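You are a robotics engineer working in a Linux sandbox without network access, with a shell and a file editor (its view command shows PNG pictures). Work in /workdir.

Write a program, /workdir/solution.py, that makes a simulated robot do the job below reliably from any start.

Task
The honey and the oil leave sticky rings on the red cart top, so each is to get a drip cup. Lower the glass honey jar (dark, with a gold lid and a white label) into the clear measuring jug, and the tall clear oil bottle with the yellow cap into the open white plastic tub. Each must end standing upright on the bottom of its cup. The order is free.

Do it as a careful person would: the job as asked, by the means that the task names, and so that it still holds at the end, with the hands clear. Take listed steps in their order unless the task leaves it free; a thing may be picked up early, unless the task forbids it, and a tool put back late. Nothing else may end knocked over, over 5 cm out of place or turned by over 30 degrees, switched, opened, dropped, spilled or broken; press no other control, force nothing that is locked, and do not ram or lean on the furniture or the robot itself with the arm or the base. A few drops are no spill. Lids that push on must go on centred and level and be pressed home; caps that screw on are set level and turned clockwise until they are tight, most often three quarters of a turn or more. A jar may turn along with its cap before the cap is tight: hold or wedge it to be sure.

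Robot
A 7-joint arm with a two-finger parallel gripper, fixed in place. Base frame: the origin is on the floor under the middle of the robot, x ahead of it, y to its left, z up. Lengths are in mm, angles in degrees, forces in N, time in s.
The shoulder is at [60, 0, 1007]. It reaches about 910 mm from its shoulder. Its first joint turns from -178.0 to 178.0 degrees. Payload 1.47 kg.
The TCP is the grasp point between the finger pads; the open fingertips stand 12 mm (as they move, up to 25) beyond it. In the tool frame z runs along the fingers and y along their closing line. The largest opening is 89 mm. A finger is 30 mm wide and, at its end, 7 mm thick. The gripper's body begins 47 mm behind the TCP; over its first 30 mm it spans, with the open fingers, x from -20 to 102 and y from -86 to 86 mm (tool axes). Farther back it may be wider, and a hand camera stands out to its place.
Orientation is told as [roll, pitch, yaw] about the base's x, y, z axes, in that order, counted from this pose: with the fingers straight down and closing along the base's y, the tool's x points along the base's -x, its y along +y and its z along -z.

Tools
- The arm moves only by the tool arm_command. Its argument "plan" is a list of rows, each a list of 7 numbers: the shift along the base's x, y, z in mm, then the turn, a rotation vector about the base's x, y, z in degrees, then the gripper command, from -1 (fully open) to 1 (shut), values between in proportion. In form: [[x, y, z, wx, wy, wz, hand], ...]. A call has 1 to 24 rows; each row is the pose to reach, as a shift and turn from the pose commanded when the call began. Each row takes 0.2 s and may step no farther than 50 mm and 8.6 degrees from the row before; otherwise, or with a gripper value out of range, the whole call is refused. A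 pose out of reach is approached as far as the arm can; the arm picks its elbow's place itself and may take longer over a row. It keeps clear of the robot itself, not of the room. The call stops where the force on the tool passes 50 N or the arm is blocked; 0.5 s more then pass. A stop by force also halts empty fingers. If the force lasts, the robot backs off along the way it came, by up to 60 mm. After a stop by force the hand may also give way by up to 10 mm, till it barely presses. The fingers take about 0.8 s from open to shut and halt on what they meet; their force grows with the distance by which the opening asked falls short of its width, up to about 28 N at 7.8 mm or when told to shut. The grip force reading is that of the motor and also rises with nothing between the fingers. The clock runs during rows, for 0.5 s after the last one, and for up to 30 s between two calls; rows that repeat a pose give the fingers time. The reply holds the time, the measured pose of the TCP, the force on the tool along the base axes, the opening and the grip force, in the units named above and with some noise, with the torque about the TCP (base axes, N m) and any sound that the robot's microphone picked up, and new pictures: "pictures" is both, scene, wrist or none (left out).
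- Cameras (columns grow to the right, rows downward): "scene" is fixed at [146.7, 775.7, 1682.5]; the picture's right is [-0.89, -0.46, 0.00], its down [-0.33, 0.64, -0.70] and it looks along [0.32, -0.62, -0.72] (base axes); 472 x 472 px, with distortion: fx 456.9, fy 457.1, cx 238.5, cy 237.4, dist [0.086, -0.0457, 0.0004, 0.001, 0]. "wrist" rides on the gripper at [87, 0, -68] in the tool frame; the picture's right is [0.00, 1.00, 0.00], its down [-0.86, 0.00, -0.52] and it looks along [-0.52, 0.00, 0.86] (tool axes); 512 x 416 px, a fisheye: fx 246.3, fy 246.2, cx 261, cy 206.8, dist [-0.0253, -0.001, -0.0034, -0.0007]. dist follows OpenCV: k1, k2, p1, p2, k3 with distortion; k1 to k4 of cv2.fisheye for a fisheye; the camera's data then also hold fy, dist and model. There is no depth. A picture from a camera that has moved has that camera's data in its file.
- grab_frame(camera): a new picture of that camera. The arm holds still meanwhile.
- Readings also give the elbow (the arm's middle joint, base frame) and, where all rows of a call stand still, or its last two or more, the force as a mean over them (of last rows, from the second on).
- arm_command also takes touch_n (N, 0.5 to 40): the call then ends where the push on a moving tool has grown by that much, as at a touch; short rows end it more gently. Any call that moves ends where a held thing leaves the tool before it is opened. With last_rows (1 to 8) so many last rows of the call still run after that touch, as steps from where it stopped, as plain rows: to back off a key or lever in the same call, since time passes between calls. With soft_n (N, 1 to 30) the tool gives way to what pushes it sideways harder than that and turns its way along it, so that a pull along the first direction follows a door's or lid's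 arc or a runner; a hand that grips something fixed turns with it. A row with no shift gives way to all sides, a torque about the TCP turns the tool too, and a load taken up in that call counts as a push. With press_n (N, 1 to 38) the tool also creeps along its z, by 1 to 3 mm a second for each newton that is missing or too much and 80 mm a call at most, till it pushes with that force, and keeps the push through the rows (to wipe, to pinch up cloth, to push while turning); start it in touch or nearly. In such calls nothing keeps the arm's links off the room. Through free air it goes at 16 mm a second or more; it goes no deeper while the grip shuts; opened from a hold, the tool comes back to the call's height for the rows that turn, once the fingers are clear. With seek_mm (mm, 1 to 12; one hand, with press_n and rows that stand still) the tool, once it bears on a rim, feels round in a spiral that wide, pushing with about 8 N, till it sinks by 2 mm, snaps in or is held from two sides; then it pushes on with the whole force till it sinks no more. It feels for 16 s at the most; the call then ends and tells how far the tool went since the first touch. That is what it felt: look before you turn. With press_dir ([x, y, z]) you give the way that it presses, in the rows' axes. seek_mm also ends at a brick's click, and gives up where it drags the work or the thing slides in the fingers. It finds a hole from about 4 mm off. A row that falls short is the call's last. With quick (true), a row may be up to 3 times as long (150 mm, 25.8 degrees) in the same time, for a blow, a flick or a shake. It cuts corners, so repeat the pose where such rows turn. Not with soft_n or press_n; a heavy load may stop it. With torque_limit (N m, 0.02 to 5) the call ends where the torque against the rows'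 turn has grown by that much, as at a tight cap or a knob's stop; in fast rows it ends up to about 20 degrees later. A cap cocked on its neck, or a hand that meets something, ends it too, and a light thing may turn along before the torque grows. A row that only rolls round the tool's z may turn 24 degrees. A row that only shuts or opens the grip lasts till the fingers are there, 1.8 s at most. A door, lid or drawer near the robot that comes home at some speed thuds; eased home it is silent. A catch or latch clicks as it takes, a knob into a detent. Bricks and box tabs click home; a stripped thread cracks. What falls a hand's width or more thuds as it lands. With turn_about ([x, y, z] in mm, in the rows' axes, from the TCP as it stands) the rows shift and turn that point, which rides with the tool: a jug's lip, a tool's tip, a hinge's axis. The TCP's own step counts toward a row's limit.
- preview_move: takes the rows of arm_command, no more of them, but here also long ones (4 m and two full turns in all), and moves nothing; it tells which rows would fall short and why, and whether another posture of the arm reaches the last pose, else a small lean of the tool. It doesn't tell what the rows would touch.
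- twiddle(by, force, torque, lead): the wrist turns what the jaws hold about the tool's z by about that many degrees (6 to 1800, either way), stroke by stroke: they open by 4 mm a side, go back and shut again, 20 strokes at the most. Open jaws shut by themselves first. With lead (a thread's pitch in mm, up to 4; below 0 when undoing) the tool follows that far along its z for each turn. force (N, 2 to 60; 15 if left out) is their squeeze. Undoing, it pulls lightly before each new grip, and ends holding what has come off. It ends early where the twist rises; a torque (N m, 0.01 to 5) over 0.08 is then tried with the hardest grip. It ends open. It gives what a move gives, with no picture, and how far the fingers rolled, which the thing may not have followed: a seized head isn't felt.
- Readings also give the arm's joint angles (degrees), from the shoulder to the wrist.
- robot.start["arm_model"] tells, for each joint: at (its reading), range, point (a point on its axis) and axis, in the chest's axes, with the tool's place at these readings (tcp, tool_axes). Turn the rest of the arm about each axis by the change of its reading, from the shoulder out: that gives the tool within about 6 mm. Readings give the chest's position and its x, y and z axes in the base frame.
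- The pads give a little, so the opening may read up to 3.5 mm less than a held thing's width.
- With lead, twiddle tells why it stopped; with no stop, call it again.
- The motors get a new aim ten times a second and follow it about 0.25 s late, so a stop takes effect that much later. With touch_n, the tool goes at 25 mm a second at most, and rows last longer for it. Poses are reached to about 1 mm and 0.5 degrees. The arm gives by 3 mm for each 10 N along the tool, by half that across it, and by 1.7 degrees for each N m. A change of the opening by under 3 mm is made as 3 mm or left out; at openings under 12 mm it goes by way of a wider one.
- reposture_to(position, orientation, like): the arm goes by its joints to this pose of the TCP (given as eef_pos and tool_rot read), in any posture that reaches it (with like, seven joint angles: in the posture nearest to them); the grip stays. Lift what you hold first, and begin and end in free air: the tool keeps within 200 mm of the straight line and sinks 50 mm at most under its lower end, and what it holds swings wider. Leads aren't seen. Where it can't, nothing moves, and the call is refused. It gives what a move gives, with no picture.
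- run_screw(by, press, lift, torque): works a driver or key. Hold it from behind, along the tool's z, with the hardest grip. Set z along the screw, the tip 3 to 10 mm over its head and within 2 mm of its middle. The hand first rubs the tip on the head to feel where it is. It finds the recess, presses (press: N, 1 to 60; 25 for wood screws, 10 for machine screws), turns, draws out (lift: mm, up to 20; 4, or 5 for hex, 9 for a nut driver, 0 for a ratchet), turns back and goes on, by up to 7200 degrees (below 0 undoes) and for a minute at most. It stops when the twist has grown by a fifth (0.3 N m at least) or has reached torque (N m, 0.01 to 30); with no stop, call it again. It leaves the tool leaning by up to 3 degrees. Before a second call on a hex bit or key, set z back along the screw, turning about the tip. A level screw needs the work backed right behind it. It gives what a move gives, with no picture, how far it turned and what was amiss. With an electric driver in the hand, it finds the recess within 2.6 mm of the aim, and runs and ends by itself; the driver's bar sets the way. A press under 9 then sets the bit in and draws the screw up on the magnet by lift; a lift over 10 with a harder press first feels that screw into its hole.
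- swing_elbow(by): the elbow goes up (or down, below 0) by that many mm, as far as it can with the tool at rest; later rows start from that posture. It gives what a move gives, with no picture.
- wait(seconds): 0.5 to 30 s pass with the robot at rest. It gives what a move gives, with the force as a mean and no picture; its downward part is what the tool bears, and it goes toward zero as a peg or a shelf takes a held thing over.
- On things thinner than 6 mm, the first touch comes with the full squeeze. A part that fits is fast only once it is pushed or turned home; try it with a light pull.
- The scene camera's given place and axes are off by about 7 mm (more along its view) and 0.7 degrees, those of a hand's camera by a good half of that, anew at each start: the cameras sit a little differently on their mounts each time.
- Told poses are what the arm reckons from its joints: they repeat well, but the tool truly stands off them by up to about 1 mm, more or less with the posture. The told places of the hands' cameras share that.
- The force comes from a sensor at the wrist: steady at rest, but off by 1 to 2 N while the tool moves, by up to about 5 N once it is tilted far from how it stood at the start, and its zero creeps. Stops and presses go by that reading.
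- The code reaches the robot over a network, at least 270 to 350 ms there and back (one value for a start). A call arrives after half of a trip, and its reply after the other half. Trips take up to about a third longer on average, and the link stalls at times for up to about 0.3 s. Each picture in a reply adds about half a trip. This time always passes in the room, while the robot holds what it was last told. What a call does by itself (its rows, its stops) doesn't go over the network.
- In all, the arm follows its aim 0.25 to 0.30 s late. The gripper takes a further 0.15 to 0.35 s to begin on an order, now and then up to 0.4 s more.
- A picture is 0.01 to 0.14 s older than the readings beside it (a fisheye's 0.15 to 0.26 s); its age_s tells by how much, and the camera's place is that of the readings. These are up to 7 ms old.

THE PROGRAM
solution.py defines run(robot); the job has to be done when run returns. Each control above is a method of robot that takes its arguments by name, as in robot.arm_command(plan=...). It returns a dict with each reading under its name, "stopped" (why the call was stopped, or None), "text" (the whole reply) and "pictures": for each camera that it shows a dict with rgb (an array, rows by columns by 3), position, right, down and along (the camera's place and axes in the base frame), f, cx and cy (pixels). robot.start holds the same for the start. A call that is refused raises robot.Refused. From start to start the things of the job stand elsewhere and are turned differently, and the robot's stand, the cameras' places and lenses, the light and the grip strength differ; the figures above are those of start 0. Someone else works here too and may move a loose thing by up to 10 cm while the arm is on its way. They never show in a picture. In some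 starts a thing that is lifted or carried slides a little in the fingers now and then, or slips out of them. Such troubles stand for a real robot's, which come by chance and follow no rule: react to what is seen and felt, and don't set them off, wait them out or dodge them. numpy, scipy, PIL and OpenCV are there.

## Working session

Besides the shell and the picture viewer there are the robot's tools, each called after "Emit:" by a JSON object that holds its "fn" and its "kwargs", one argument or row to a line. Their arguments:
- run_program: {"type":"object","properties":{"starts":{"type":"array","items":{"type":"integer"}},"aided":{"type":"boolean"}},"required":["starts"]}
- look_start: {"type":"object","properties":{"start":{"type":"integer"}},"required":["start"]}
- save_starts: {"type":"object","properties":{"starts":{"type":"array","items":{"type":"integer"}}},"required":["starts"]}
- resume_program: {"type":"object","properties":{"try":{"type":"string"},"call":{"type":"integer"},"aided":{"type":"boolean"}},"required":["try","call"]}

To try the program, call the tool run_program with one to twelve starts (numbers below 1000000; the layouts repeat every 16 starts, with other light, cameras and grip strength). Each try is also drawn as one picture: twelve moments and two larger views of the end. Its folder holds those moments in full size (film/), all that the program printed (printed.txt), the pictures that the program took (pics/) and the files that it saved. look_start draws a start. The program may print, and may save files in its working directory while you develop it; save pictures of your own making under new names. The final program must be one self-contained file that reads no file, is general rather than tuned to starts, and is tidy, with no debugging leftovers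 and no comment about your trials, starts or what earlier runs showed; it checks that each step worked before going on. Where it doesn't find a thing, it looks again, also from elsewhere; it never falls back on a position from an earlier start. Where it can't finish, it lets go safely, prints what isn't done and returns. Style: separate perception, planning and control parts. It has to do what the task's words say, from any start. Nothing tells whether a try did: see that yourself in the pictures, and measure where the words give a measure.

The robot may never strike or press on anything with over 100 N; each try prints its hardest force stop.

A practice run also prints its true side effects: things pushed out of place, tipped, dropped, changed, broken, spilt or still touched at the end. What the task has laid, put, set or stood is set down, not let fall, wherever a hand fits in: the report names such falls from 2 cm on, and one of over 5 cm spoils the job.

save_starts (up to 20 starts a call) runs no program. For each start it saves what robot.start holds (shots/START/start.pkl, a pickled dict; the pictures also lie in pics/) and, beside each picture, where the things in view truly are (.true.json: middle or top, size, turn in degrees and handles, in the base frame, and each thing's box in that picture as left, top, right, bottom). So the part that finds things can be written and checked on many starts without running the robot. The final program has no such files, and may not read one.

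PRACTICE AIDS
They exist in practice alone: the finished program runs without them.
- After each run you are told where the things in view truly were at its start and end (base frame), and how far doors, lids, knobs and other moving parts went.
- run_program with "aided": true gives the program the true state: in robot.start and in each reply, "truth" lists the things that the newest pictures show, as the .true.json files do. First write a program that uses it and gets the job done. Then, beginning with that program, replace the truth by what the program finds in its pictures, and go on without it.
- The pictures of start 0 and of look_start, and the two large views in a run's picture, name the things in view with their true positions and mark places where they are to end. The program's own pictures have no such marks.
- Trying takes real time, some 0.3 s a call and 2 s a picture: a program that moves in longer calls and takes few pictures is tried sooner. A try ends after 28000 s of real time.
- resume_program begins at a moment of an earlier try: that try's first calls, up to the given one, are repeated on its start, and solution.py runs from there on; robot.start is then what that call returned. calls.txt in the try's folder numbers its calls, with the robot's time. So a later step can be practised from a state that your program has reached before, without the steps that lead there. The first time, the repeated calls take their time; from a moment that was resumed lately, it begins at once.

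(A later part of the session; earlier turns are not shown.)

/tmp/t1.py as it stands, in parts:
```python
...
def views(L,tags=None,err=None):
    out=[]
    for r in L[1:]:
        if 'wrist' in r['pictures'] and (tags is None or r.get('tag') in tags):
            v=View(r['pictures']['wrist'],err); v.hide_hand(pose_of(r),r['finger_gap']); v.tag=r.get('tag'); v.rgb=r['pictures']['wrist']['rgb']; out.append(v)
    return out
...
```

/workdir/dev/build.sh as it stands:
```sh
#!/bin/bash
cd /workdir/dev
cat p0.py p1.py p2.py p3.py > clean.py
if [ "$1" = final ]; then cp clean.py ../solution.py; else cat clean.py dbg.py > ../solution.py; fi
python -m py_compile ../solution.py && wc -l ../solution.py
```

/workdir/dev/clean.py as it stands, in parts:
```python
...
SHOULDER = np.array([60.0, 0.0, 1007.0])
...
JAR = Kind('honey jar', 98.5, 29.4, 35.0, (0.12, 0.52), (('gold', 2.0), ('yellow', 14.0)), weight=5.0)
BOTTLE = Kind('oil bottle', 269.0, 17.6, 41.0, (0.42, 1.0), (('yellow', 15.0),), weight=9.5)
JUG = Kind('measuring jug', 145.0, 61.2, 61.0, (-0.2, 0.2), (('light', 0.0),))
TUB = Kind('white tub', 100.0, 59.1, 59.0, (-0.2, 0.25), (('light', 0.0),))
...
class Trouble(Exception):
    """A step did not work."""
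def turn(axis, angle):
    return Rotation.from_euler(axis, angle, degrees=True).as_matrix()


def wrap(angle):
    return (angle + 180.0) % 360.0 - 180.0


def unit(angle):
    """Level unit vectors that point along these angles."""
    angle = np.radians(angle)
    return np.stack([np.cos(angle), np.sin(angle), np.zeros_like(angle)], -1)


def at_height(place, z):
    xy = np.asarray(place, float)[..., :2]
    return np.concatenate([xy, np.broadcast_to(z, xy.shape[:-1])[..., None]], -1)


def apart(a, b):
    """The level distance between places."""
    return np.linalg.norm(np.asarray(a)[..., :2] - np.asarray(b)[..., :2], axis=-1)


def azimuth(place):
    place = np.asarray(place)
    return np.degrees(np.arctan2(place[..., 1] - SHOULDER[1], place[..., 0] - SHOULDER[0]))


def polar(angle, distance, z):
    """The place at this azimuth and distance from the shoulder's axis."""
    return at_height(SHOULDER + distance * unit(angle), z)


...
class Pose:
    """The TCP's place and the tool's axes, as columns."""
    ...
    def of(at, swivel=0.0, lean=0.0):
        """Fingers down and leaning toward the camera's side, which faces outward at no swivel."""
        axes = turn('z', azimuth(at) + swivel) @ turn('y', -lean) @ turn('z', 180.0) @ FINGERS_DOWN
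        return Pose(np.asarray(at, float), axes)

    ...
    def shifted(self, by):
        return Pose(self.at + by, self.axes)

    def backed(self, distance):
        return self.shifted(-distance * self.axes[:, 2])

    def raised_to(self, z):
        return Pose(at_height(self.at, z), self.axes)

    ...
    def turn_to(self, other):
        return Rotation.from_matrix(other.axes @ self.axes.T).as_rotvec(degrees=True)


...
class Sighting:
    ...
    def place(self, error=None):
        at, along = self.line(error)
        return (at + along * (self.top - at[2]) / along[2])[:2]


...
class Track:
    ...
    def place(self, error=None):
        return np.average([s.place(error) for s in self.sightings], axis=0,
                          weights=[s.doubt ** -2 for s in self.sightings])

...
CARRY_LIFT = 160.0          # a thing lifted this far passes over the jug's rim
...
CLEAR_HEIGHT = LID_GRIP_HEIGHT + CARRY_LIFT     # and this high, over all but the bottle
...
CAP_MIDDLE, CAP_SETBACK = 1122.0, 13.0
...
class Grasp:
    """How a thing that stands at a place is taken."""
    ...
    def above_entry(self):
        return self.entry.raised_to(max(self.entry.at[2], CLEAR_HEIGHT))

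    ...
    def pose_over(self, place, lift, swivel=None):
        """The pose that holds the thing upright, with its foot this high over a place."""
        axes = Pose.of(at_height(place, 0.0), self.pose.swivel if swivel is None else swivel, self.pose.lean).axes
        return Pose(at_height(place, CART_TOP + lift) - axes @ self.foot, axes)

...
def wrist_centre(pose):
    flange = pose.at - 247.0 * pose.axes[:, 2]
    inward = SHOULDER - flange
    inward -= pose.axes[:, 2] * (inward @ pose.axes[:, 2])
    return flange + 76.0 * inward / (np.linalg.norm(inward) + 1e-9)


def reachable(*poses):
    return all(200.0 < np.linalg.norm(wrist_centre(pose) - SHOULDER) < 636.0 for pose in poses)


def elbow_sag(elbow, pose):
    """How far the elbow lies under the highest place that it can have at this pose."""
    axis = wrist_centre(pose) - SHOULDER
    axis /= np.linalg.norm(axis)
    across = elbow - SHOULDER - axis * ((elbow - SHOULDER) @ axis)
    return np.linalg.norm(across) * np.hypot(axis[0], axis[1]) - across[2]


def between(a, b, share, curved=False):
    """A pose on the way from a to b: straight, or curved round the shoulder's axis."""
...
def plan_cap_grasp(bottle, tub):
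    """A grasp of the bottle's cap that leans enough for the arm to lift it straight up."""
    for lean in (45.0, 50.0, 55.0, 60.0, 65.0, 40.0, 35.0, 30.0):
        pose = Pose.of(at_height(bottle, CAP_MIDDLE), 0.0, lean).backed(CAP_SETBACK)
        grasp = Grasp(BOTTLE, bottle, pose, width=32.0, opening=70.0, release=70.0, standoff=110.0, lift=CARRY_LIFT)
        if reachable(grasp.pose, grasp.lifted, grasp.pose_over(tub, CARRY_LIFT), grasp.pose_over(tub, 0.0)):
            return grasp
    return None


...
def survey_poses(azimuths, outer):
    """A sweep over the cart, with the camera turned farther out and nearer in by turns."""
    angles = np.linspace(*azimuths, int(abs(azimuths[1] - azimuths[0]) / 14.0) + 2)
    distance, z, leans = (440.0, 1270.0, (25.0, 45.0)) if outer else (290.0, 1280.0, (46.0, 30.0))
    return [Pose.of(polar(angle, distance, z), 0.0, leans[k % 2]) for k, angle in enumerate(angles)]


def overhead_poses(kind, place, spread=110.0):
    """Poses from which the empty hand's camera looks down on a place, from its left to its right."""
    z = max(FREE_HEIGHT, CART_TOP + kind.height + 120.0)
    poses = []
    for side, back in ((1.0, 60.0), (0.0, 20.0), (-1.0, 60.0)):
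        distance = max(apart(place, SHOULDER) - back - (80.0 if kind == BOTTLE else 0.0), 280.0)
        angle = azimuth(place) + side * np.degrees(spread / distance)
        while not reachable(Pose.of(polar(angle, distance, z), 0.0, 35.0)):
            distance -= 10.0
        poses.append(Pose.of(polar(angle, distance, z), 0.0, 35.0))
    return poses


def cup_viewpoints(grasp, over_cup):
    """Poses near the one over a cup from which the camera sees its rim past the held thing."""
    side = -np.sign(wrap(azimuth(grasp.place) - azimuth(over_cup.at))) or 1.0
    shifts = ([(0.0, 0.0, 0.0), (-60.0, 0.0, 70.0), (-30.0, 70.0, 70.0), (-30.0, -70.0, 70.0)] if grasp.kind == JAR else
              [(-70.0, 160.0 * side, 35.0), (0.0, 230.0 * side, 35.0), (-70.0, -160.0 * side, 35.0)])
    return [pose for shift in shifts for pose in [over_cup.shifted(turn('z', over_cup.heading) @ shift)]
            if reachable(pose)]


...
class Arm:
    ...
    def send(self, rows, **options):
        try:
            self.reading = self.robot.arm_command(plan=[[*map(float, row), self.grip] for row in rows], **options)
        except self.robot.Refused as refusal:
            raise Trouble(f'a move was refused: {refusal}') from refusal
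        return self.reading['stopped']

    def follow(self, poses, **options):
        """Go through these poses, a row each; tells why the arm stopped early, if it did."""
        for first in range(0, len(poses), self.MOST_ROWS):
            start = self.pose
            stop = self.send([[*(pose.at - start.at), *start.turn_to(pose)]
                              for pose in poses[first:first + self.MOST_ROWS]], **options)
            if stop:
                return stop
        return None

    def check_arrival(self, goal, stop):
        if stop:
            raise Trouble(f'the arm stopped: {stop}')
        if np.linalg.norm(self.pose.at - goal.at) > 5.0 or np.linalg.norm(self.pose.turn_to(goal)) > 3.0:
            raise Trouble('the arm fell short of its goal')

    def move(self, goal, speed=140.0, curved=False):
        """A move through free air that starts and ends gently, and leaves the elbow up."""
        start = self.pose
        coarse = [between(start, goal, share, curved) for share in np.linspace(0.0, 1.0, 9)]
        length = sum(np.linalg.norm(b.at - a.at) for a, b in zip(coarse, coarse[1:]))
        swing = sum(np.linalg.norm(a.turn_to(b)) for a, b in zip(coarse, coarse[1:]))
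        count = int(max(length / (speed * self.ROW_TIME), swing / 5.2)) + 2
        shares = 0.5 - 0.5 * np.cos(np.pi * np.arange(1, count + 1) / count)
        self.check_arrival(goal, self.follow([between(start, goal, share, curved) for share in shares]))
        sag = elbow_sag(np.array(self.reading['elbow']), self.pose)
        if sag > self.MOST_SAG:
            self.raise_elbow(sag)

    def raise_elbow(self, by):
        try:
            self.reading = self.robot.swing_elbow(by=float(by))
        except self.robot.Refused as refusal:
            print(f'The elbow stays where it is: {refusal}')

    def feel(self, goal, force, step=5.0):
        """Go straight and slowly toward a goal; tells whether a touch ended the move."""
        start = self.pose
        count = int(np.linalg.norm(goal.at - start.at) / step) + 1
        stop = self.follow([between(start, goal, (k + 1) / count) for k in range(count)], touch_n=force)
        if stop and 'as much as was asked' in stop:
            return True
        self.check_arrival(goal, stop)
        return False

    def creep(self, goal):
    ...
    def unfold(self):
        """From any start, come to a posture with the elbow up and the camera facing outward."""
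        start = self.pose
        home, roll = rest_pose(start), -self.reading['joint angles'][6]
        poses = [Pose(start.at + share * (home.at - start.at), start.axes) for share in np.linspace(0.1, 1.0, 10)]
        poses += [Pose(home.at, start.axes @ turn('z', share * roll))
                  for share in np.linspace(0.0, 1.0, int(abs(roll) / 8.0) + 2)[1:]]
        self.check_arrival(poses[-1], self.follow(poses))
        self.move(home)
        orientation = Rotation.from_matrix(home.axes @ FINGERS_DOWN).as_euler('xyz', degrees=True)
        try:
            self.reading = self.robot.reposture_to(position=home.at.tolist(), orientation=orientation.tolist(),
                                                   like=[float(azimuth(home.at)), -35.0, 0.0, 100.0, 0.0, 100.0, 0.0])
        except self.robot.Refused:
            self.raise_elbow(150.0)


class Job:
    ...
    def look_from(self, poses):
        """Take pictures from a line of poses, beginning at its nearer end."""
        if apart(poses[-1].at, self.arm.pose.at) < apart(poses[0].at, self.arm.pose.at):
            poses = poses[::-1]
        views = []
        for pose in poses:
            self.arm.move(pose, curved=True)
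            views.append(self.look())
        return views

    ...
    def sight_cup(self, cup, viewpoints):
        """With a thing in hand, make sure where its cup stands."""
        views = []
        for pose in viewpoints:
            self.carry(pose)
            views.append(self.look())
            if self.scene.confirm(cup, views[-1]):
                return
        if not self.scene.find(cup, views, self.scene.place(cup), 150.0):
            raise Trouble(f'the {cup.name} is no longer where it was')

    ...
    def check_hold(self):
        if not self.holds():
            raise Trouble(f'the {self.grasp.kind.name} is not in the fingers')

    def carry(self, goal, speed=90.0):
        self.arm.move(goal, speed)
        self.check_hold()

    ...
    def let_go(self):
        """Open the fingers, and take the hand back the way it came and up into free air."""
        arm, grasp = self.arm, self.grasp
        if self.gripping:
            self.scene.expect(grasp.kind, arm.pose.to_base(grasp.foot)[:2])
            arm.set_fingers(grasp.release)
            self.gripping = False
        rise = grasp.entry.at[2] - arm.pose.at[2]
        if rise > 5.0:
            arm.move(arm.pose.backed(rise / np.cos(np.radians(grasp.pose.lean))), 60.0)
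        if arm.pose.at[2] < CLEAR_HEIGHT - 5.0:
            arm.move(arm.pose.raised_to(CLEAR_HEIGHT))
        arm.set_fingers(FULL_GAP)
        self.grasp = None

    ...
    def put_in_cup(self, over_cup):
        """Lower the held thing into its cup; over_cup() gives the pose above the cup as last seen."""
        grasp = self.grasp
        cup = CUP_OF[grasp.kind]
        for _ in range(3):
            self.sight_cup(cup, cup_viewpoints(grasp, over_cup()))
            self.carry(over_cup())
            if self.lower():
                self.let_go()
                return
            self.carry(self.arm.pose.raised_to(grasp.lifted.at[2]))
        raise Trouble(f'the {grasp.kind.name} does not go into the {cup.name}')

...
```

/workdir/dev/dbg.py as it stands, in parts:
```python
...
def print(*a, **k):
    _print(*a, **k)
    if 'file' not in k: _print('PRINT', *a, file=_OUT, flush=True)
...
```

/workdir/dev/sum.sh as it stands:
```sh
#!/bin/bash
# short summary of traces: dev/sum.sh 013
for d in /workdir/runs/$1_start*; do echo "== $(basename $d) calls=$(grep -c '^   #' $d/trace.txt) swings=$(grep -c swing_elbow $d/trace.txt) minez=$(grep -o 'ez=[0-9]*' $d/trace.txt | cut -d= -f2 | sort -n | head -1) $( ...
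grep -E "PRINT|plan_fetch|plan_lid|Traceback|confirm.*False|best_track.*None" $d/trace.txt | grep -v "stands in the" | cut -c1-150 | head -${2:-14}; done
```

```bash
cd /workdir; cat > /tmp/ed.py <<'E'
import re
def sub(path, old, new):
    s=open(path).read(); assert s.count(old)==1,(path,old,s.count(old)); open(path,'w').write(s.replace(old,new))
E
cat > /tmp/e1.py <<'E'
import sys; sys.path.insert(0,'/tmp')
from ed import sub
P2='dev/p2.py'; P3='dev/p3.py'
sub(P2,'''def elbow_sag(elbow, pose):
    """How far the elbow lies under the highest place that it can have at this pose."""
''','''def wrist_lead(pose):
    """How far the wrist stands out from the shoulder's axis toward the TCP; near it the elbow strays."""
    return (wrist_centre(pose) - SHOULDER) @ unit(azimuth(pose.at))


def elbow_sag(elbow, pose):
    """How far the elbow lies under the highest place that it can have at this pose."""
''')
sub(P2,'''    """A grasp of the bottle's cap that leans enough for the arm to lift it straight up."""
    for lean in (45.0, 50.0, 55.0, 60.0, 65.0, 40.0, 35.0, 30.0):
        pose = Pose.of(at_height(bottle, CAP_MIDDLE), 0.0, lean).backed(CAP_SETBACK)
        grasp = Grasp(BOTTLE, bottle, pose, width=32.0, opening=70.0, release=70.0, standoff=110.0, lift=CARRY_LIFT)
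        if reachable(grasp.pose, grasp.lifted, grasp.pose_over(tub, CARRY_LIFT), grasp.pose_over(tub, 0.0)):
            return grasp
    return None
''','''    """A grasp of the cap that leans enough to lift the bottle straight up, and no more than suits the tub."""
    grasps = [Grasp(BOTTLE, bottle, Pose.of(at_height(bottle, CAP_MIDDLE), 0.0, lean).backed(CAP_SETBACK),
                    width=32.0, opening=70.0, release=70.0, standoff=110.0, lift=CARRY_LIFT)
              for lean in (45.0, 40.0, 35.0, 30.0, 50.0, 55.0, 60.0, 65.0)]
    grasps = [grasp for grasp in grasps
              if reachable(grasp.pose, grasp.lifted, grasp.pose_over(tub, CARRY_LIFT), grasp.pose_over(tub, 0.0))]
    return max(grasps, key=lambda grasp: min(wrist_lead(grasp.pose_over(tub, 0.0)), 120.0), default=None)
''')
sub(P2,'''    distance, z, leans = (440.0, 1270.0, (25.0, 45.0)) if outer else (290.0, 1280.0, (46.0, 30.0))
    return [Pose.of(polar(angle, distance, z), 0.0, leans[k % 2]) for k, angle in enumerate(angles)]
''','''    stances = ((440.0, 25.0), (440.0, 45.0)) if outer else ((340.0, 46.0), (300.0, 30.0))
    return [Pose.of(polar(angle, distance, 1280.0), 0.0, lean)
            for angle, (distance, lean) in zip(angles, itertools.cycle(stances))]
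''')
sub(P2,'''        distance = max(apart(place, SHOULDER) - back - (80.0 if kind == BOTTLE else 0.0), 280.0)
        angle = azimuth(place) + side * np.degrees(spread / distance)
        while not reachable(Pose.of(polar(angle, distance, z), 0.0, 35.0)):
            distance -= 10.0
        poses.append(Pose.of(polar(angle, distance, z), 0.0, 35.0))
    return poses
''','''        aside = side * np.arctan2(spread, apart(place, SHOULDER))
        wanted = apart(place, SHOULDER) * np.cos(aside) - back - (80.0 if kind == BOTTLE else 0.0)
        nearer = [Pose.of(polar(azimuth(place) + np.degrees(aside), distance, z), 0.0,
                          np.interp(distance, (240.0, 360.0), (12.0, 35.0)))
                  for distance in (*np.arange(wanted, 240.0, -10.0), 240.0)]
        poses.append(next(filter(reachable, nearer)))
    return poses
''')
sub(P2,'''def cup_viewpoints(grasp, over_cup):
    """Poses near the one over a cup from which the camera sees its rim past the held thing."""
    side = -np.sign(wrap(azimuth(grasp.place) - azimuth(over_cup.at))) or 1.0
    shifts = ([(0.0, 0.0, 0.0), (-60.0, 0.0, 70.0), (-30.0, 70.0, 70.0), (-30.0, -70.0, 70.0)] if grasp.kind == JAR else
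              [(-70.0, 160.0 * side, 35.0), (0.0, 230.0 * side, 35.0), (-70.0, -160.0 * side, 35.0)])
    return [pose for shift in shifts for pose in [over_cup.shifted(turn('z', over_cup.heading) @ shift)]
            if reachable(pose)]
''','''def cup_viewpoints(kind, over_cup, jug):
    """Poses near the one over a cup from which the camera sees its rim past the held thing.

    The bottle hides much, so it is taken aside: toward the jug, where the cart is known to be low.
    """
    if kind == JAR:
        shifts = (0.0, 0.0, 0.0), (-60.0, 0.0, 70.0), (-30.0, 70.0, 70.0), (-30.0, -70.0, 70.0)
    else:
        side = np.copysign(1.0, wrap(azimuth(jug) - azimuth(over_cup.at)))
        shifts = (-60.0, 160.0 * side, 35.0), (0.0, 230.0 * side, 35.0), (-110.0, 220.0 * side, 60.0)
    return list(filter(reachable, (over_cup.shifted(turn('z', over_cup.heading) @ shift) for shift in shifts)))
''')
sub(P3,'''        """Go through these poses, a row each; tells why the arm stopped early, if it did."""
        for first in range(0, len(poses), self.MOST_ROWS):
            start = self.pose
            stop = self.send([[*(pose.at - start.at), *start.turn_to(pose)]
                              for pose in poses[first:first + self.MOST_ROWS]], **options)
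            if stop:
                return stop
        return None

    def check_arrival(self, goal, stop):
        if stop:
            raise Trouble(f'the arm stopped: {stop}')
        if np.linalg.norm(self.pose.at - goal.at) > 5.0 or np.linalg.norm(self.pose.turn_to(goal)) > 3.0:
            raise Trouble('the arm fell short of its goal')

    def move(self, goal, speed=140.0, curved=False):
        """A move through free air that starts and ends gently, and leaves the elbow up."""
''','''        """Go through these poses, a row each, as far as the arm can; tells whether a touch ended the move."""
        for first in range(0, len(poses), self.MOST_ROWS):
            start, part = self.pose, poses[first:first + self.MOST_ROWS]
            stop = self.send([[*(pose.at - start.at), *start.turn_to(pose)] for pose in part], **options)
            if stop and 'as much as was asked' in stop:
                return True
            if stop:
                raise Trouble(f'the arm {stop}')
            if not self.is_at(part[-1]):
                break
        return False

    def is_at(self, goal):
        return np.linalg.norm(self.pose.at - goal.at) < 5.0 and np.linalg.norm(self.pose.turn_to(goal)) < 3.0

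    def check_arrival(self, goal):
        if not self.is_at(goal):
            raise Trouble('the arm fell short of its goal')

    def move_toward(self, goal, speed=140.0, curved=False):
        """A move through free air that starts and ends gently, and leaves the elbow up."""
''')
sub(P3,'''swing / 5.2)) + 2''','''swing / 5.0)) + 2''')
sub(P3,'''        self.check_arrival(goal, self.follow([between(start, goal, share, curved) for share in shares]))
        sag = elbow_sag(np.array(self.reading['elbow']), self.pose)
        if sag > self.MOST_SAG:
            self.raise_elbow(sag)
''','''        self.follow([between(start, goal, share, curved) for share in shares])
        sag = elbow_sag(np.array(self.reading['elbow']), self.pose)
        if sag > self.MOST_SAG and wrist_lead(self.pose) > 70.0:
            self.raise_elbow(sag)

    def move(self, goal, speed=140.0, curved=False):
        self.move_toward(goal, speed, curved)
        self.check_arrival(goal)
''')
sub(P3,'''        stop = self.follow([between(start, goal, (k + 1) / count) for k in range(count)], touch_n=force)
        if stop and 'as much as was asked' in stop:
            return True
        self.check_arrival(goal, stop)
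        return False
''','''        if self.follow([between(start, goal, (k + 1) / count) for k in range(count)], touch_n=force):
            return True
        self.check_arrival(goal)
        return False
''')
sub(P3,'''        self.check_arrival(poses[-1], self.follow(poses))
''','''        self.follow(poses)
        self.check_arrival(poses[-1])
''')
sub(P3,'''            self.arm.move(pose, curved=True)
            views.append''','''            self.arm.move_toward(pose, curved=True)
            views.append''')
sub(P3,'''            self.carry(pose)
            views.append''','''            self.arm.move_toward(pose, 90.0)
            self.check_hold()
            views.append''')
sub(P3,'''        """Open the fingers, and take the hand back the way it came and up into free air."""''',
'''        """Open the fingers and take the hand up into free air; from a low grasp, back the way it came."""''')
sub(P3,'''        if rise > 5.0:
            arm.move(arm.pose.backed(rise / np.cos(np.radians(grasp.pose.lean))), 60.0)
        if arm.pose.at[2] < CLEAR_HEIGHT - 5.0:
            arm.move(arm.pose.raised_to(CLEAR_HEIGHT))
''','''        if grasp.lift < CARRY_LIFT and rise > 5.0:
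            arm.move(arm.pose.backed(rise / np.cos(np.radians(grasp.pose.lean))), 60.0)
        if arm.pose.at[2] < grasp.above_entry.at[2] - 5.0:
            arm.move(arm.pose.raised_to(grasp.above_entry.at[2]), 60.0)
''')
sub(P3,'''cup_viewpoints(grasp, over_cup()))''','''cup_viewpoints(grasp.kind, over_cup(), self.scene.place(JUG)))''')
E
python /tmp/e1.py && dev/build.sh; grep -ho "stopped in row [0-9]*: [^;]*\|stopped[^;]*" runs/01[23]*/trace.txt | sed 's/row [0-9]*/row N/' | cut -c1-60| sort | uniq -c | sort -rn | head
cat > /tmp/t.py <<'E'
import sys; sys.path.insert(0,'/workdir/dev')
from clean import *
for rb,rt in ((714,503),(603,296),(575,277),(497,295),(654,352),(569,333),(760,400),(700,250)):
    g=plan_cap_grasp(polar(55,rb,0)[:2],polar(58,rt,0)[:2]); print(rb,rt,g and (round(g.pose.lean),round(wrist_lead(g.pose_over(polar(58,rt,0)[:2],0)))))
for k,r in ((BOTTLE,277),(BOTTLE,400),(BOTTLE,714),(TUB,277),(JUG,340),(JAR,737),(JAR,500)):
    print(k.name,r,[(round(apart(p.at,SHOULDER)),round(azimuth(p.at)),round(p.lean),round(wrist_lead(p))) for p in overhead_poses(k,polar(0,r,0)[:2])])
E
python /tmp/t.py
```

```text
1186 ../solution.py
     80 stopped in row N: the force on the tool changed by as much a
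     10 stopped: stopped in row N: the held thing left the tool
     10 stopped in row N: the held thing left the tool
      3 stopped: stopped in row N: the arm was blocked (forearm on s
      3 stopped in row N: the arm was blocked (forearm on something 
714 503 (45, 265)
603 296 (30, 100)
575 277 (30, 81)
497 295 (30, 99)
654 352 (40, 127)
569 333 (35, 122)
760 400 (55, 143)
700 250 (45, 12)
oil bottle 277 [(240, 22, 12, 114), (240, 0, 12, 114), (240, -22, 12, 114)]
oil bottle 400 [(246, 15, 13, 116), (300, 0, 24, 132), (246, -15, 13, 116)]
oil bottle 714 [(566, 9, 35, 362), (614, 0, 35, 410), (566, -9, 35, 362)]
white tub 277 [(240, 22, 12, 114), (257, 0, 15, 119), (240, -22, 12, 114)]
measuring jug 340 [(263, 18, 17, 120), (320, 0, 27, 139), (263, -18, 17, 120)]
honey jar 737 [(669, 8, 35, 465), (717, 0, 35, 513), (669, -8, 35, 465)]
honey jar 500 [(428, 12, 35, 224), (480, 0, 35, 276), (428, -12, 35, 224)]
```

```bash
cd /workdir; grep -l "blocked" runs/01[23]*/trace.txt; grep -h -B3 "blocked" runs/012*/trace.txt | cut -c1-220 | head -20
```

```text
runs/012_start11/trace.txt
   #274 arm_command n=11 t=500.9 p=[592.3, 6.0, 1173.5] F=[-0.3, 1.7, 0.3] gap=69.6 q=[-74, 76, 132, 116, -92, 90, 48] 
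   #275 grab_frame {'camera': 'wrist'}
<< confirm  oil bottle  -> True [643.9   6.9] last [643.7   6.9] q=0.94 d=0.52 n=4
   #276 arm_command n=12 t=505.0 p=[631.5, 7.7, 1140.4] F=[-0.8, 1.9, 0.3] gap=69.6 q=[-71, 77, 125, 115, -97, 84, 47] stopped in row 12: the arm was blocked (forearm on something outside);
PRINT oil bottle: the arm stopped: stopped in row 12: the arm was blocked (forearm on something outside); the commanded pose is now the measured one
--
   #294 arm_command n=10 t=534.8 p=[592.5, 5.6, 1174.3] F=[0.4, 1.8, 0.3] gap=69.6 q=[-73, 77, 132, 116, -92, 90, 47] 
   #295 grab_frame {'camera': 'wrist'}
<< confirm  oil bottle  -> True [643.9   7. ] last [643.7   7.1] q=0.94 d=0.52 n=9
   #296 arm_command n=13 t=538.8 p=[614.6, 6.8, 1157.4] F=[0.1, 1.7, 0.1] gap=69.6 q=[-73, 75, 127, 116, -94, 85, 47] stopped in row 9: the arm was blocked (forearm on something outside); 
PRINT oil bottle: the arm stopped: stopped in row 9: the arm was blocked (forearm on something outside); the commanded pose is now the measured one
--
   #314 arm_command n=10 t=568.6 p=[592.1, 6.9, 1173.6] F=[0.4, 1.8, 0.2] gap=69.6 q=[-74, 76, 132, 116, -91, 89, 47] 
   #315 grab_frame {'camera': 'wrist'}
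<< confirm  oil bottle  -> True [643.9   7. ] last [643.8   7.2] q=0.94 d=0.52 n=14
   #316 arm_command n=13 t=572.5 p=[625.9, 5.9, 1146.4] F=[0.0, 1.8, 0.3] gap=69.6 q=[-72, 77, 126, 116, -97, 85, 47] stopped in row 13: the arm was blocked (forearm on something outside);
PRINT oil bottle: the arm stopped: stopped in row 13: the arm was blocked (forearm on something outside); the commanded pose is now the measured one
```

Emit:
{"fn": "run_program", "kwargs": {
  "starts": [27,114,126,132,137,133,128,129],
  "aided": true
}}

```text
start 27: the program ran to its end; ended at 283 s after 150 calls; force stops 0; side effects: none; picture: runs/014_start27/film.png
truly, at the start (base frame, mm): honey jar middle [400.0, -654.0, 908.0], turned -126.0 degrees; measuring jug middle [337.0, -200.0, 932.0], turned 11.0 degrees; sunflower oil bottle middle [634.0, 25.0, 993.0], turned -149.0 degrees; water tub middle [337.0, -9.0, 910.0], turned -100.0 degrees; lid middle [400.0, -654.0, 952.0], turned -126.0 degrees; ladle middle [563.0, -470.0, 1046.0], turned -140.0 degrees; thermostat dial middle [507.0, -485.0, 933.0], turned to 0.0 degrees (shut 0.0, open 240.0)
truly, at the end (base frame, mm): measuring jug middle [337.0, -200.0, 932.0], turned 11.0 degrees; sunflower oil bottle middle [341.0, -9.0, 997.0], turned -156.0 degrees; water tub middle [337.0, -9.0, 910.0], turned -100.0 degrees; yellow oil cap middle [341.0, -9.0, 1125.0], turned -156.0 degrees
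truly, parts that move: thermostat dial turns from 0 (shut) to 240 (open) degrees: 0 at the start, 0 to 0 on the way, 0 at the end; griddle power switch turns from -14 (shut) to 14 (open) degrees: -14 at the start, -14 to -14 on the way, -14 at the end; right cart cupboard door turns from 0 (shut) to 108 (open) degrees: 0 at the start, 0 to 0 on the way, 0 at the end
The honey jar stands in the measuring jug.
The oil bottle stands in the white tub.

start 114: the program ran to its end; ended at 193 s after 101 calls; force stops 0; side effects: none; picture: runs/014_start114/film.png
truly, at the start (base frame, mm): honey jar middle [539.0, -127.0, 908.0], turned -61.0 degrees; measuring jug middle [428.0, 104.0, 932.0], turned 71.0 degrees; sunflower oil bottle middle [409.0, 492.0, 993.0], turned 164.0 degrees; water tub middle [194.0, 264.0, 910.0], turned -20.0 degrees; lid middle [539.0, -127.0, 952.0], turned -61.0 degrees; ladle middle [694.0, 102.0, 1046.0], turned -95.0 degrees; thermostat dial middle [666.0, 52.0, 933.0], turned to 0.0 degrees (shut 0.0, open 240.0)
truly, at the end (base frame, mm): measuring jug middle [428.0, 104.0, 932.0], turned 71.0 degrees; sunflower oil bottle middle [191.0, 258.0, 997.0], turned 171.0 degrees; water tub middle [194.0, 264.0, 910.0], turned -20.0 degrees; yellow oil cap middle [191.0, 258.0, 1125.0], turned 171.0 degrees
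truly, parts that move: thermostat dial turns from 0 (shut) to 240 (open) degrees: 0 at the start, 0 to 0 on the way, 0 at the end; griddle power switch turns from -14 (shut) to 14 (open) degrees: -14 at the start, -14 to -14 on the way, -14 at the end
The honey jar stands in the measuring jug.
The oil bottle stands in the white tub.

start 126: the program ran to its end; ended at 274 s after 139 calls; force stops 0; side effects: none; picture: runs/014_start126/film.png
truly, at the start (base frame, mm): honey jar middle [694.0, -85.0, 908.0], turned 31.0 degrees; measuring jug middle [359.0, 152.0, 932.0], turned 128.0 degrees; sunflower oil bottle middle [382.0, 569.0, 993.0], turned -96.0 degrees; water tub middle [218.0, 314.0, 910.0], turned 48.0 degrees; ladle middle [659.0, 137.0, 1046.0], turned -95.0 degrees
truly, at the end (base frame, mm): honey jar middle [370.0, 135.0, 912.0], turned 61.0 degrees; measuring jug middle [359.0, 151.0, 932.0], turned 128.0 degrees; sunflower oil bottle middle [214.0, 315.0, 997.0], turned -92.0 degrees; water tub middle [218.0, 314.0, 910.0], turned 48.0 degrees; yellow oil cap middle [214.0, 315.0, 1125.0], turned -92.0 degrees
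truly, parts that move: thermostat dial turns from 0 (shut) to 240 (open) degrees: 0 at the start, 0 to 0 on the way, 0 at the end; griddle power switch turns from -14 (shut) to 14 (open) degrees: -14 at the start, -14 to -14 on the way, -14 at the end
The honey jar stands in the measuring jug.
The oil bottle stands in the white tub.

start 132: the program ran to its end; ended at 267 s after 136 calls; force stops 0; side effects: none; picture: runs/014_start132/film.png
truly, at the start (base frame, mm): honey jar middle [753.0, -74.0, 908.0], turned 48.0 degrees; measuring jug middle [357.0, 171.0, 932.0], turned -131.0 degrees; sunflower oil bottle middle [409.0, 452.0, 993.0], turned -92.0 degrees; water tub middle [261.0, 347.0, 910.0], turned -165.0 degrees; yellow oil cap middle [409.0, 452.0, 1122.0], turned -92.0 degrees
truly, at the end (base frame, mm): honey jar middle [369.0, 186.0, 912.0], turned 73.0 degrees; measuring jug middle [357.0, 171.0, 932.0], turned -131.0 degrees; sunflower oil bottle middle [259.0, 347.0, 997.0], turned -84.0 degrees; water tub middle [261.0, 347.0, 910.0], turned -165.0 degrees; yellow oil cap middle [259.0, 347.0, 1125.0], turned -84.0 degrees; lid middle [369.0, 186.0, 956.0], turned 73.0 degrees
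truly, parts that move: thermostat dial turns from 0 (shut) to 240 (open) degrees: 0 at the start, 0 to 0 on the way, 0 at the end; griddle power switch turns from -14 (shut) to 14 (open) degrees: -14 at the start, -14 to -14 on the way, -14 at the end
The honey jar stands in the measuring jug.
The oil bottle stands in the white tub.

start 137: the program ran to its end; ended at 198 s after 101 calls; force stops 0; side effects: none; picture: runs/014_start137/film.png
truly, at the start (base frame, mm): honey jar middle [578.0, -148.0, 908.0], turned 56.0 degrees; measuring jug middle [398.0, 149.0, 932.0], turned 67.0 degrees; sunflower oil bottle middle [354.0, 401.0, 993.0], turned -120.0 degrees; water tub middle [216.0, 250.0, 910.0], turned 110.0 degrees; yellow oil cap middle [354.0, 401.0, 1122.0], turned -120.0 degrees
truly, at the end (base frame, mm): honey jar middle [391.0, 131.0, 912.0], turned 92.0 degrees; measuring jug middle [398.0, 149.0, 932.0], turned 67.0 degrees; sunflower oil bottle middle [212.0, 240.0, 997.0], turned -117.0 degrees; water tub middle [214.0, 247.0, 910.0], turned 111.0 degrees; yellow oil cap middle [212.0, 240.0, 1125.0], turned -117.0 degrees; lid middle [391.0, 131.0, 956.0], turned 92.0 degrees
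truly, parts that move: thermostat dial turns from 0 (shut) to 240 (open) degrees: 0 at the start, 0 to 0 on the way, 0 at the end; griddle power switch turns from -14 (shut) to 14 (open) degrees: -14 at the start, -14 to -14 on the way, -14 at the end
The honey jar stands in the measuring jug.
The oil bottle stands in the white tub.

start 133: the program ran to its end; ended at 326 s after 170 calls; force stops 0; side effects: none; picture: runs/014_start133/film.png
truly, at the start (base frame, mm): honey jar middle [552.0, 4.0, 908.0], turned -155.0 degrees; measuring jug middle [357.0, 121.0, 932.0], turned 169.0 degrees; sunflower oil bottle middle [355.0, 487.0, 993.0], turned 12.0 degrees; water tub middle [221.0, 292.0, 910.0], turned 74.0 degrees; lid middle [552.0, 4.0, 952.0], turned -155.0 degrees; ladle middle [659.0, 137.0, 1046.0], turned -95.0 degrees; thermostat dial middle [631.0, 87.0, 933.0], turned to 0.0 degrees (shut 0.0, open 240.0); yellow oil cap middle [355.0, 487.0, 1122.0], turned 12.0 degrees
truly, at the end (base frame, mm): honey jar middle [371.0, 117.0, 912.0], turned -57.0 degrees; measuring jug middle [357.0, 121.0, 932.0], turned 169.0 degrees; sunflower oil bottle middle [221.0, 289.0, 997.0], turned 14.0 degrees; water tub middle [221.0, 292.0, 910.0], turned 74.0 degrees; yellow oil cap middle [221.0, 289.0, 1125.0], turned 14.0 degrees; lid middle [371.0, 117.0, 956.0], turned -57.0 degrees
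truly, parts that move: thermostat dial turns from 0 (shut) to 240 (open) degrees: 0 at the start, 0 to 0 on the way, 0 at the end; griddle power switch turns from -14 (shut) to 14 (open) degrees: -14 at the start, -14 to -14 on the way, -14 at the end
Starting afresh with the honey jar: the arm stopped in row 6: the held thing left the tool; the commanded pose is now the measured one.
The honey jar stands in the measuring jug.
The oil bottle stands in the white tub.

start 128: the program ran to its end; ended at 269 s after 140 calls; force stops 0; side effects: none; picture: runs/014_start128/film.png
truly, at the start (base frame, mm): honey jar middle [597.0, 50.0, 908.0], turned -99.0 degrees; measuring jug middle [405.0, 105.0, 932.0], turned 145.0 degrees; sunflower oil bottle middle [457.0, 594.0, 993.0], turned -123.0 degrees; water tub middle [400.0, 371.0, 910.0], turned -144.0 degrees
truly, at the end (base frame, mm): honey jar middle [420.0, 93.0, 912.0], turned -49.0 degrees; measuring jug middle [405.0, 105.0, 932.0], turned 145.0 degrees; sunflower oil bottle middle [401.0, 370.0, 997.0], turned -132.0 degrees; water tub middle [400.0, 371.0, 910.0], turned -144.0 degrees; yellow oil cap middle [401.0, 370.0, 1125.0], turned -132.0 degrees; lid middle [420.0, 93.0, 956.0], turned -49.0 degrees
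truly, parts that move: thermostat dial turns from 0 (shut) to 240 (open) degrees: 0 at the start, 0 to 0 on the way, 0 at the end; griddle power switch turns from -14 (shut) to 14 (open) degrees: -14 at the start, -14 to -14 on the way, -14 at the end
The honey jar stands in the measuring jug.
The oil bottle stands in the white tub.

start 129: the program ran to its end; ended at 208 s after 104 calls; force stops 0; side effects: none; picture: runs/014_start129/film.png
truly, at the start (base frame, mm): honey jar middle [517.0, 11.0, 908.0], turned 7.0 degrees; measuring jug middle [369.0, 85.0, 932.0], turned -151.0 degrees; sunflower oil bottle middle [355.0, 545.0, 993.0], turned 10.0 degrees; water tub middle [300.0, 352.0, 910.0], turned -41.0 degrees; lid middle [517.0, 11.0, 952.0], turned 7.0 degrees; ladle middle [659.0, 137.0, 1046.0], turned -95.0 degrees
truly, at the end (base frame, mm): measuring jug middle [369.0, 85.0, 932.0], turned -151.0 degrees; sunflower oil bottle middle [300.0, 354.0, 997.0], turned 4.0 degrees; water tub middle [300.0, 352.0, 910.0], turned -41.0 degrees; yellow oil cap middle [300.0, 354.0, 1125.0], turned 4.0 degrees; lid middle [384.0, 96.0, 956.0], turned 49.0 degrees
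truly, parts that move: thermostat dial turns from 0 (shut) to 240 (open) degrees: 0 at the start, 0 to 0 on the way, 0 at the end; griddle power switch turns from -14 (shut) to 14 (open) degrees: -14 at the start, -14 to -14 on the way, -14 at the end
The honey jar stands in the measuring jug.
The oil bottle stands in the white tub.
```

```bash
cd /workdir; dev/sum.sh 014 8; d=runs/014_start137;  awk '/plan_cap/{f=1} f' $d/trace.txt | cut -c1-170 | head -56
```

```text
== 014_start114 calls=102 swings=0 minez=1171  t=192.9
<< plan_lid_grasp  [ 537.5 -127.7] [422.2  89.5] 252.0 -> (Grasp([ 537.5 -127.7] sw=-30 lean=0) 30.0) 
== 014_start126 calls=140 swings=1 minez=1181  t=273.4
<< plan_lid_grasp  [694.8 -85.8] [367.7 139.3] 308.0 -> (None -inf) 
<< plan_fetch (Grasp([694.8 -85.8] sw=75 lean=55) ([ 600. -160.]) 30.0)
<< confirm  honey jar  -> False 
<< confirm  honey jar  -> False 
<< confirm  honey jar  -> False 
<< plan_lid_grasp  [ 599.9 -160.9] [367.4 139.6] 308.0 -> (Grasp([ 599.9 -160.9] sw=15 lean=0) 30.0) 
== 014_start128 calls=141 swings=2 minez=1212  t=268.6
<< plan_lid_grasp  [597.7  50.8] [416.4  97.4] 324.0 -> (Grasp([597.7  50.8] sw=-120 lean=0) -7.7) 
<< plan_fetch (Grasp([597.7  50.8] sw=60 lean=55) ([560. -40.]) 16.8)
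<< confirm  honey jar  -> False 
<< confirm  honey jar  -> False 
<< confirm  honey jar  -> False 
<< plan_lid_grasp  [560.5 -40.8] [417.1  98.1] 326.0 -> (Grasp([560.5 -40.8] sw=0 lean=0) 30.0) 
== 014_start129 calls=105 swings=0 minez=1220  t=208.2
<< plan_lid_grasp  [515.9  10.3] [380.8  92.4] 28.0 -> (Grasp([515.9  10.3] sw=-105 lean=0) 26.3) 
== 014_start132 calls=137 swings=1 minez=1199  t=266.8
<< plan_lid_grasp  [753.5 -75. ] [367.6 181.5] 50.0 -> (None -inf) 
<< plan_fetch (Grasp([753.5 -75. ] sw=60 lean=45) ([580. -60.]) 13.9)
<< confirm  honey jar  -> False 
<< confirm  honey jar  -> False 
<< confirm  honey jar  -> False 
<< plan_lid_grasp  [580.3 -60.6] [367.2 182. ] 50.0 -> (Grasp([580.3 -60.6] sw=-60 lean=0) 30.0) 
== 014_start133 calls=171 swings=2 minez=1175  t=325.8
<< plan_lid_grasp  [551.3   3. ] [370.5 117.8] 348.0 -> (Grasp([551.3   3. ] sw=-120 lean=0) 5.5) 
<< plan_fetch (Grasp([551.3   3. ] sw=45 lean=55) ([500. -40.]) 30.0)
<< confirm  honey jar  -> False 
<< confirm  honey jar  -> False 
<< confirm  honey jar  -> False 
<< plan_lid_grasp  [500.8 -40.3] [370.9 118.6] 348.0 -> (Grasp([500.8 -40.3] sw=75 lean=0) 30.0) 
PRINT Starting afresh with the honey jar: the arm stopped in row 6: the held thing left the tool; the commanded pose is now the measured one.
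<< confirm  honey jar  -> False 
== 014_start137 calls=102 swings=0 minez=1182  t=197.4
<< plan_lid_grasp  [ 577.7 -148. ] [391.7 134.9] 248.0 -> (Grasp([ 577.7 -148. ] sw=-45 lean=0) 30.0) 
== 014_start27 calls=151 swings=16 minez=1153  t=282.9
<< plan_lid_grasp  [ 399.5 -655.1] [ 322.2 -203.5] 190.0 -> (None -inf) 
<< plan_fetch (Grasp([ 399.5 -655.1] sw=45 lean=45) ([ 300. -520.]) 30.0)
<< confirm  honey jar  -> False 
<< confirm  honey jar  -> False 
<< confirm  honey jar  -> False 
<< plan_lid_grasp  [ 300.4 -521. ] [ 321.7 -203.4] 190.0 -> (Grasp([ 300.4 -521. ] sw=-30 lean=0) 30.0) 
<< plan_cap_grasp [355.6 400.3] [216.2 249.2] -> Grasp([355.6 400.3] sw=0 lean=30) 
>> pick  Grasp([355.6 400.3] sw=0 lean=30)
   #73 arm_command n=6 t=135.5 p=[318.3, 350.9, 1228.1] F=[-0.2, 0.0, 0.5] gap=88.4 q=[32, -28, 15, 111, 11, 67, -8] ez=1289 
   #74 arm_command n=3 t=137.7 p=[319.4, 350.7, 1227.9] F=[0.0, -0.1, 0.3] gap=70.5 q=[32, -28, 14, 111, 11, 66, -8] ez=1289 
   #75 grab_frame {'camera': 'wrist'}
<< confirm  oil bottle  -> True [355.4 400.3] last [355.1 400.4] q=0.98 d=0.52 n=9
   #76 arm_command n=10 t=141.2 p=[333.1, 371.1, 1185.1] F=[0.0, -0.3, 0.0] gap=70.5 q=[32, -25, 16, 116, 11, 59, -8] ez=1293 
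   #77 grab_frame {'camera': 'wrist'}
<< confirm  oil bottle  -> True [355.4 400.1] last [355.2 399.9] q=0.97 d=0.49 n=10
   #78 arm_command n=12 t=145.1 p=[351.7, 394.6, 1133.8] F=[-0.2, -0.2, 0.5] gap=70.5 q=[32, -21, 18, 121, 10, 49, -8] ez=1298 
   #79 grab_frame {'camera': 'wrist'}
<< confirm  oil bottle  -> True [355.3 400. ] last [355.1 400.1] q=0.91 d=0.49 n=11
   #80 wait n=0 t=147.0 p=[351.8, 394.6, 1133.7] F=[0.0, -0.2, 0.7] gap=70.5 q=[32, -21, 18, 121, 10, 49, -8] ez=1298 
   #81 arm_command n=3 t=149.3 p=[351.5, 394.7, 1133.9] F=[-1.1, 0.4, 1.3] gap=31.9 q=[32, -21, 18, 121, 10, 49, -8] ez=1298 
      TRUTH bot [356.0, 400.0, 1010.0, -119.0] [82.0, 82.0, 265.0]
   #82 arm_command n=4 t=151.8 p=[351.8, 395.4, 1151.6] F=[-0.1, -0.2, -8.9] gap=31.9 q=[32, -21, 18, 118, 10, 52, -7] ez=1299 
   #83 wait n=0 t=153.1 p=[351.8, 395.5, 1151.8] F=[-0.1, -0.2, -9.0] gap=31.9 q=[32, -21, 18, 118, 10, 52, -7] ez=1299 
      TRUTH bot [353.0, 398.0, 1151.0, -120.0] [82.0, 82.0, 265.0]
   #84 arm_command n=16 t=158.0 p=[351.2, 394.8, 1292.5] F=[0.0, -0.1, -8.7] gap=31.9 q=[30, -13, 19, 87, 6, 75, -4] ez=1304 
<< pick -> None 
>> sight_cup  white tub (Pose([ 316.3  107.6 1328.3] sw=35 lean=30) Pose([ 407.5  121.2 1328.3] sw=39 lean=30) Pose([ 340.6   33.3 1353.3] sw=51 lean=30))
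      TRUTH bot [318.0, 109.0, 1188.0, -116.0] [82.0, 82.0, 265.0]
   #85 arm_command n=18 t=162.5 p=[316.3, 106.7, 1328.9] F=[0.1, -0.2, -8.8] gap=31.9 q=[31, -39, -12, 97, 11, 98, -34] ez=1267 
   #86 grab_frame {'camera': 'wrist'}
<< confirm  white tub  -> True [216.1 248.9] last [216.3 248.6] q=0.80 d=1.21 n=8
<< sight_cup -> None 
      TRUTH bot [214.0, 245.0, 1152.0, -117.0] [82.0, 82.0, 265.0]
   #87 arm_command n=11 t=166.2 p=[212.4, 243.5, 1293.1] F=[0.0, -0.3, -8.8] gap=31.9 q=[29, -48, 10, 109, 17, 89, -16] ez=1242 
>> lower 
      TRUTH bot [213.0, 245.0, 1036.0, -117.0] [82.0, 82.0, 265.0]
   #88 arm_command n=24 t=171.8 p=[212.3, 243.4, 1177.0] F=[-0.1, -0.3, -8.7] gap=31.9 q=[31, -60, 11, 136, 20, 76, -19] ez=1196 
      TRUTH bot [214.0, 245.0, 1026.0, -117.0] [82.0, 82.0, 265.0]
   #89 arm_command n=2 t=173.2 p=[212.8, 243.3, 1166.8] F=[0.0, -0.3, -8.6] gap=31.9 q=[31, -61, 12, 138, 20, 75, -20] ez=1193 
      TRUTH bot [214.0, 243.0, 998.0, -117.0] [82.0, 82.0, 265.0]
      TRUTH tub [214.0, 245.0, 910.0, 111.0] [116.0, 113.0, 100.0]
   #90 arm_command n=24 t=178.8 p=[212.5, 243.4, 1139.1] F=[-0.3, -0.4, -6.7] gap=31.9 q=[31, -64, 13, 143, 21, 72, -20] ez=1183 
   #91 arm_command n=9 t=180.3 p=[212.8, 243.3, 1139.0] F=[-0.2, -0.6, -4.7] gap=31.9 q=[31, -64, 12, 143, 21, 72, -20] ez=1183 stopped in row 3: the force on the tool ch
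<< lower -> True 
>> let_go 
      TRUTH bot [212.0, 240.0, 997.0, -117.0] [82.0, 82.0, 265.0]
   #92 arm_command n=3 t=182.4 p=[212.0, 243.5, 1138.9] F=[0.0, -0.2, 0.6] gap=69.9 q=[32, -64, 12, 143, 21, 71, -20] ez=1182 
   #93 arm_command n=9 t=185.1 p=[212.5, 243.7, 1228.0] F=[0.0, -0.1, 0.5] gap=69.9 q=[30, -56, 11, 125, 18, 81, -17] ez=1215 
   #94 arm_command n=3 t=187.0 p=[212.6, 243.7, 1228.1] F=[-0.1, -0.1, 0.5] gap=88.7 q=[30, -56, 10, 125, 18, 81, -17] ez=1215 
<< let_go -> None 
>> stands_in_cup  oil bottle
   #95 arm_command n=8 t=189.5 p=[95.7, 237.6, 1249.5] F=[-0.3, -0.5, 0.6] gap=88.7 q=[40, -46, 15, 106, 17, 108, -23] ez=1246 
   #96 grab_frame {'camera': 'wrist'}
   #97 arm_command n=6 t=192.2 p=[188.9, 202.6, 1249.0] F=[0.0, -0.3, 0.5] gap=88.7 q=[31, -44, 10, 107, 11, 105, -15] ez=1252 
   #98 grab_frame {'camera': 'wrist'}
   #99 arm_command n=6 t=195.0 p=[260.2, 132.9, 1248.5] F=[-0.2, -0.6, 0.0] gap=88.7 q=[21, -43, 5, 107, 5, 104, -7] ez=1257 
   #100 grab_frame {'camera': 'wrist'}
<< best_track (  ) oil bottle 1133.0 [217.7 247.9] 140.0 -> Track([212.9 238.9] n=3 z=1134.3 q=[0.88, 1.0, 1.0]) 
<< confirm  white tub  -> True [216.1 248.7] last [214.5 246.2] q=0.76 d=1.13 n=9
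<< confirm  white tub  -> True [216.  248.5] last [214.3 246. ] q=0.64 d=1.31 n=10
<< confirm  white tub  -> True [216.  248.5] last [214.2 245.8] q=0.53 d=1.92 n=11
<< stands_in_cup -> True 
```

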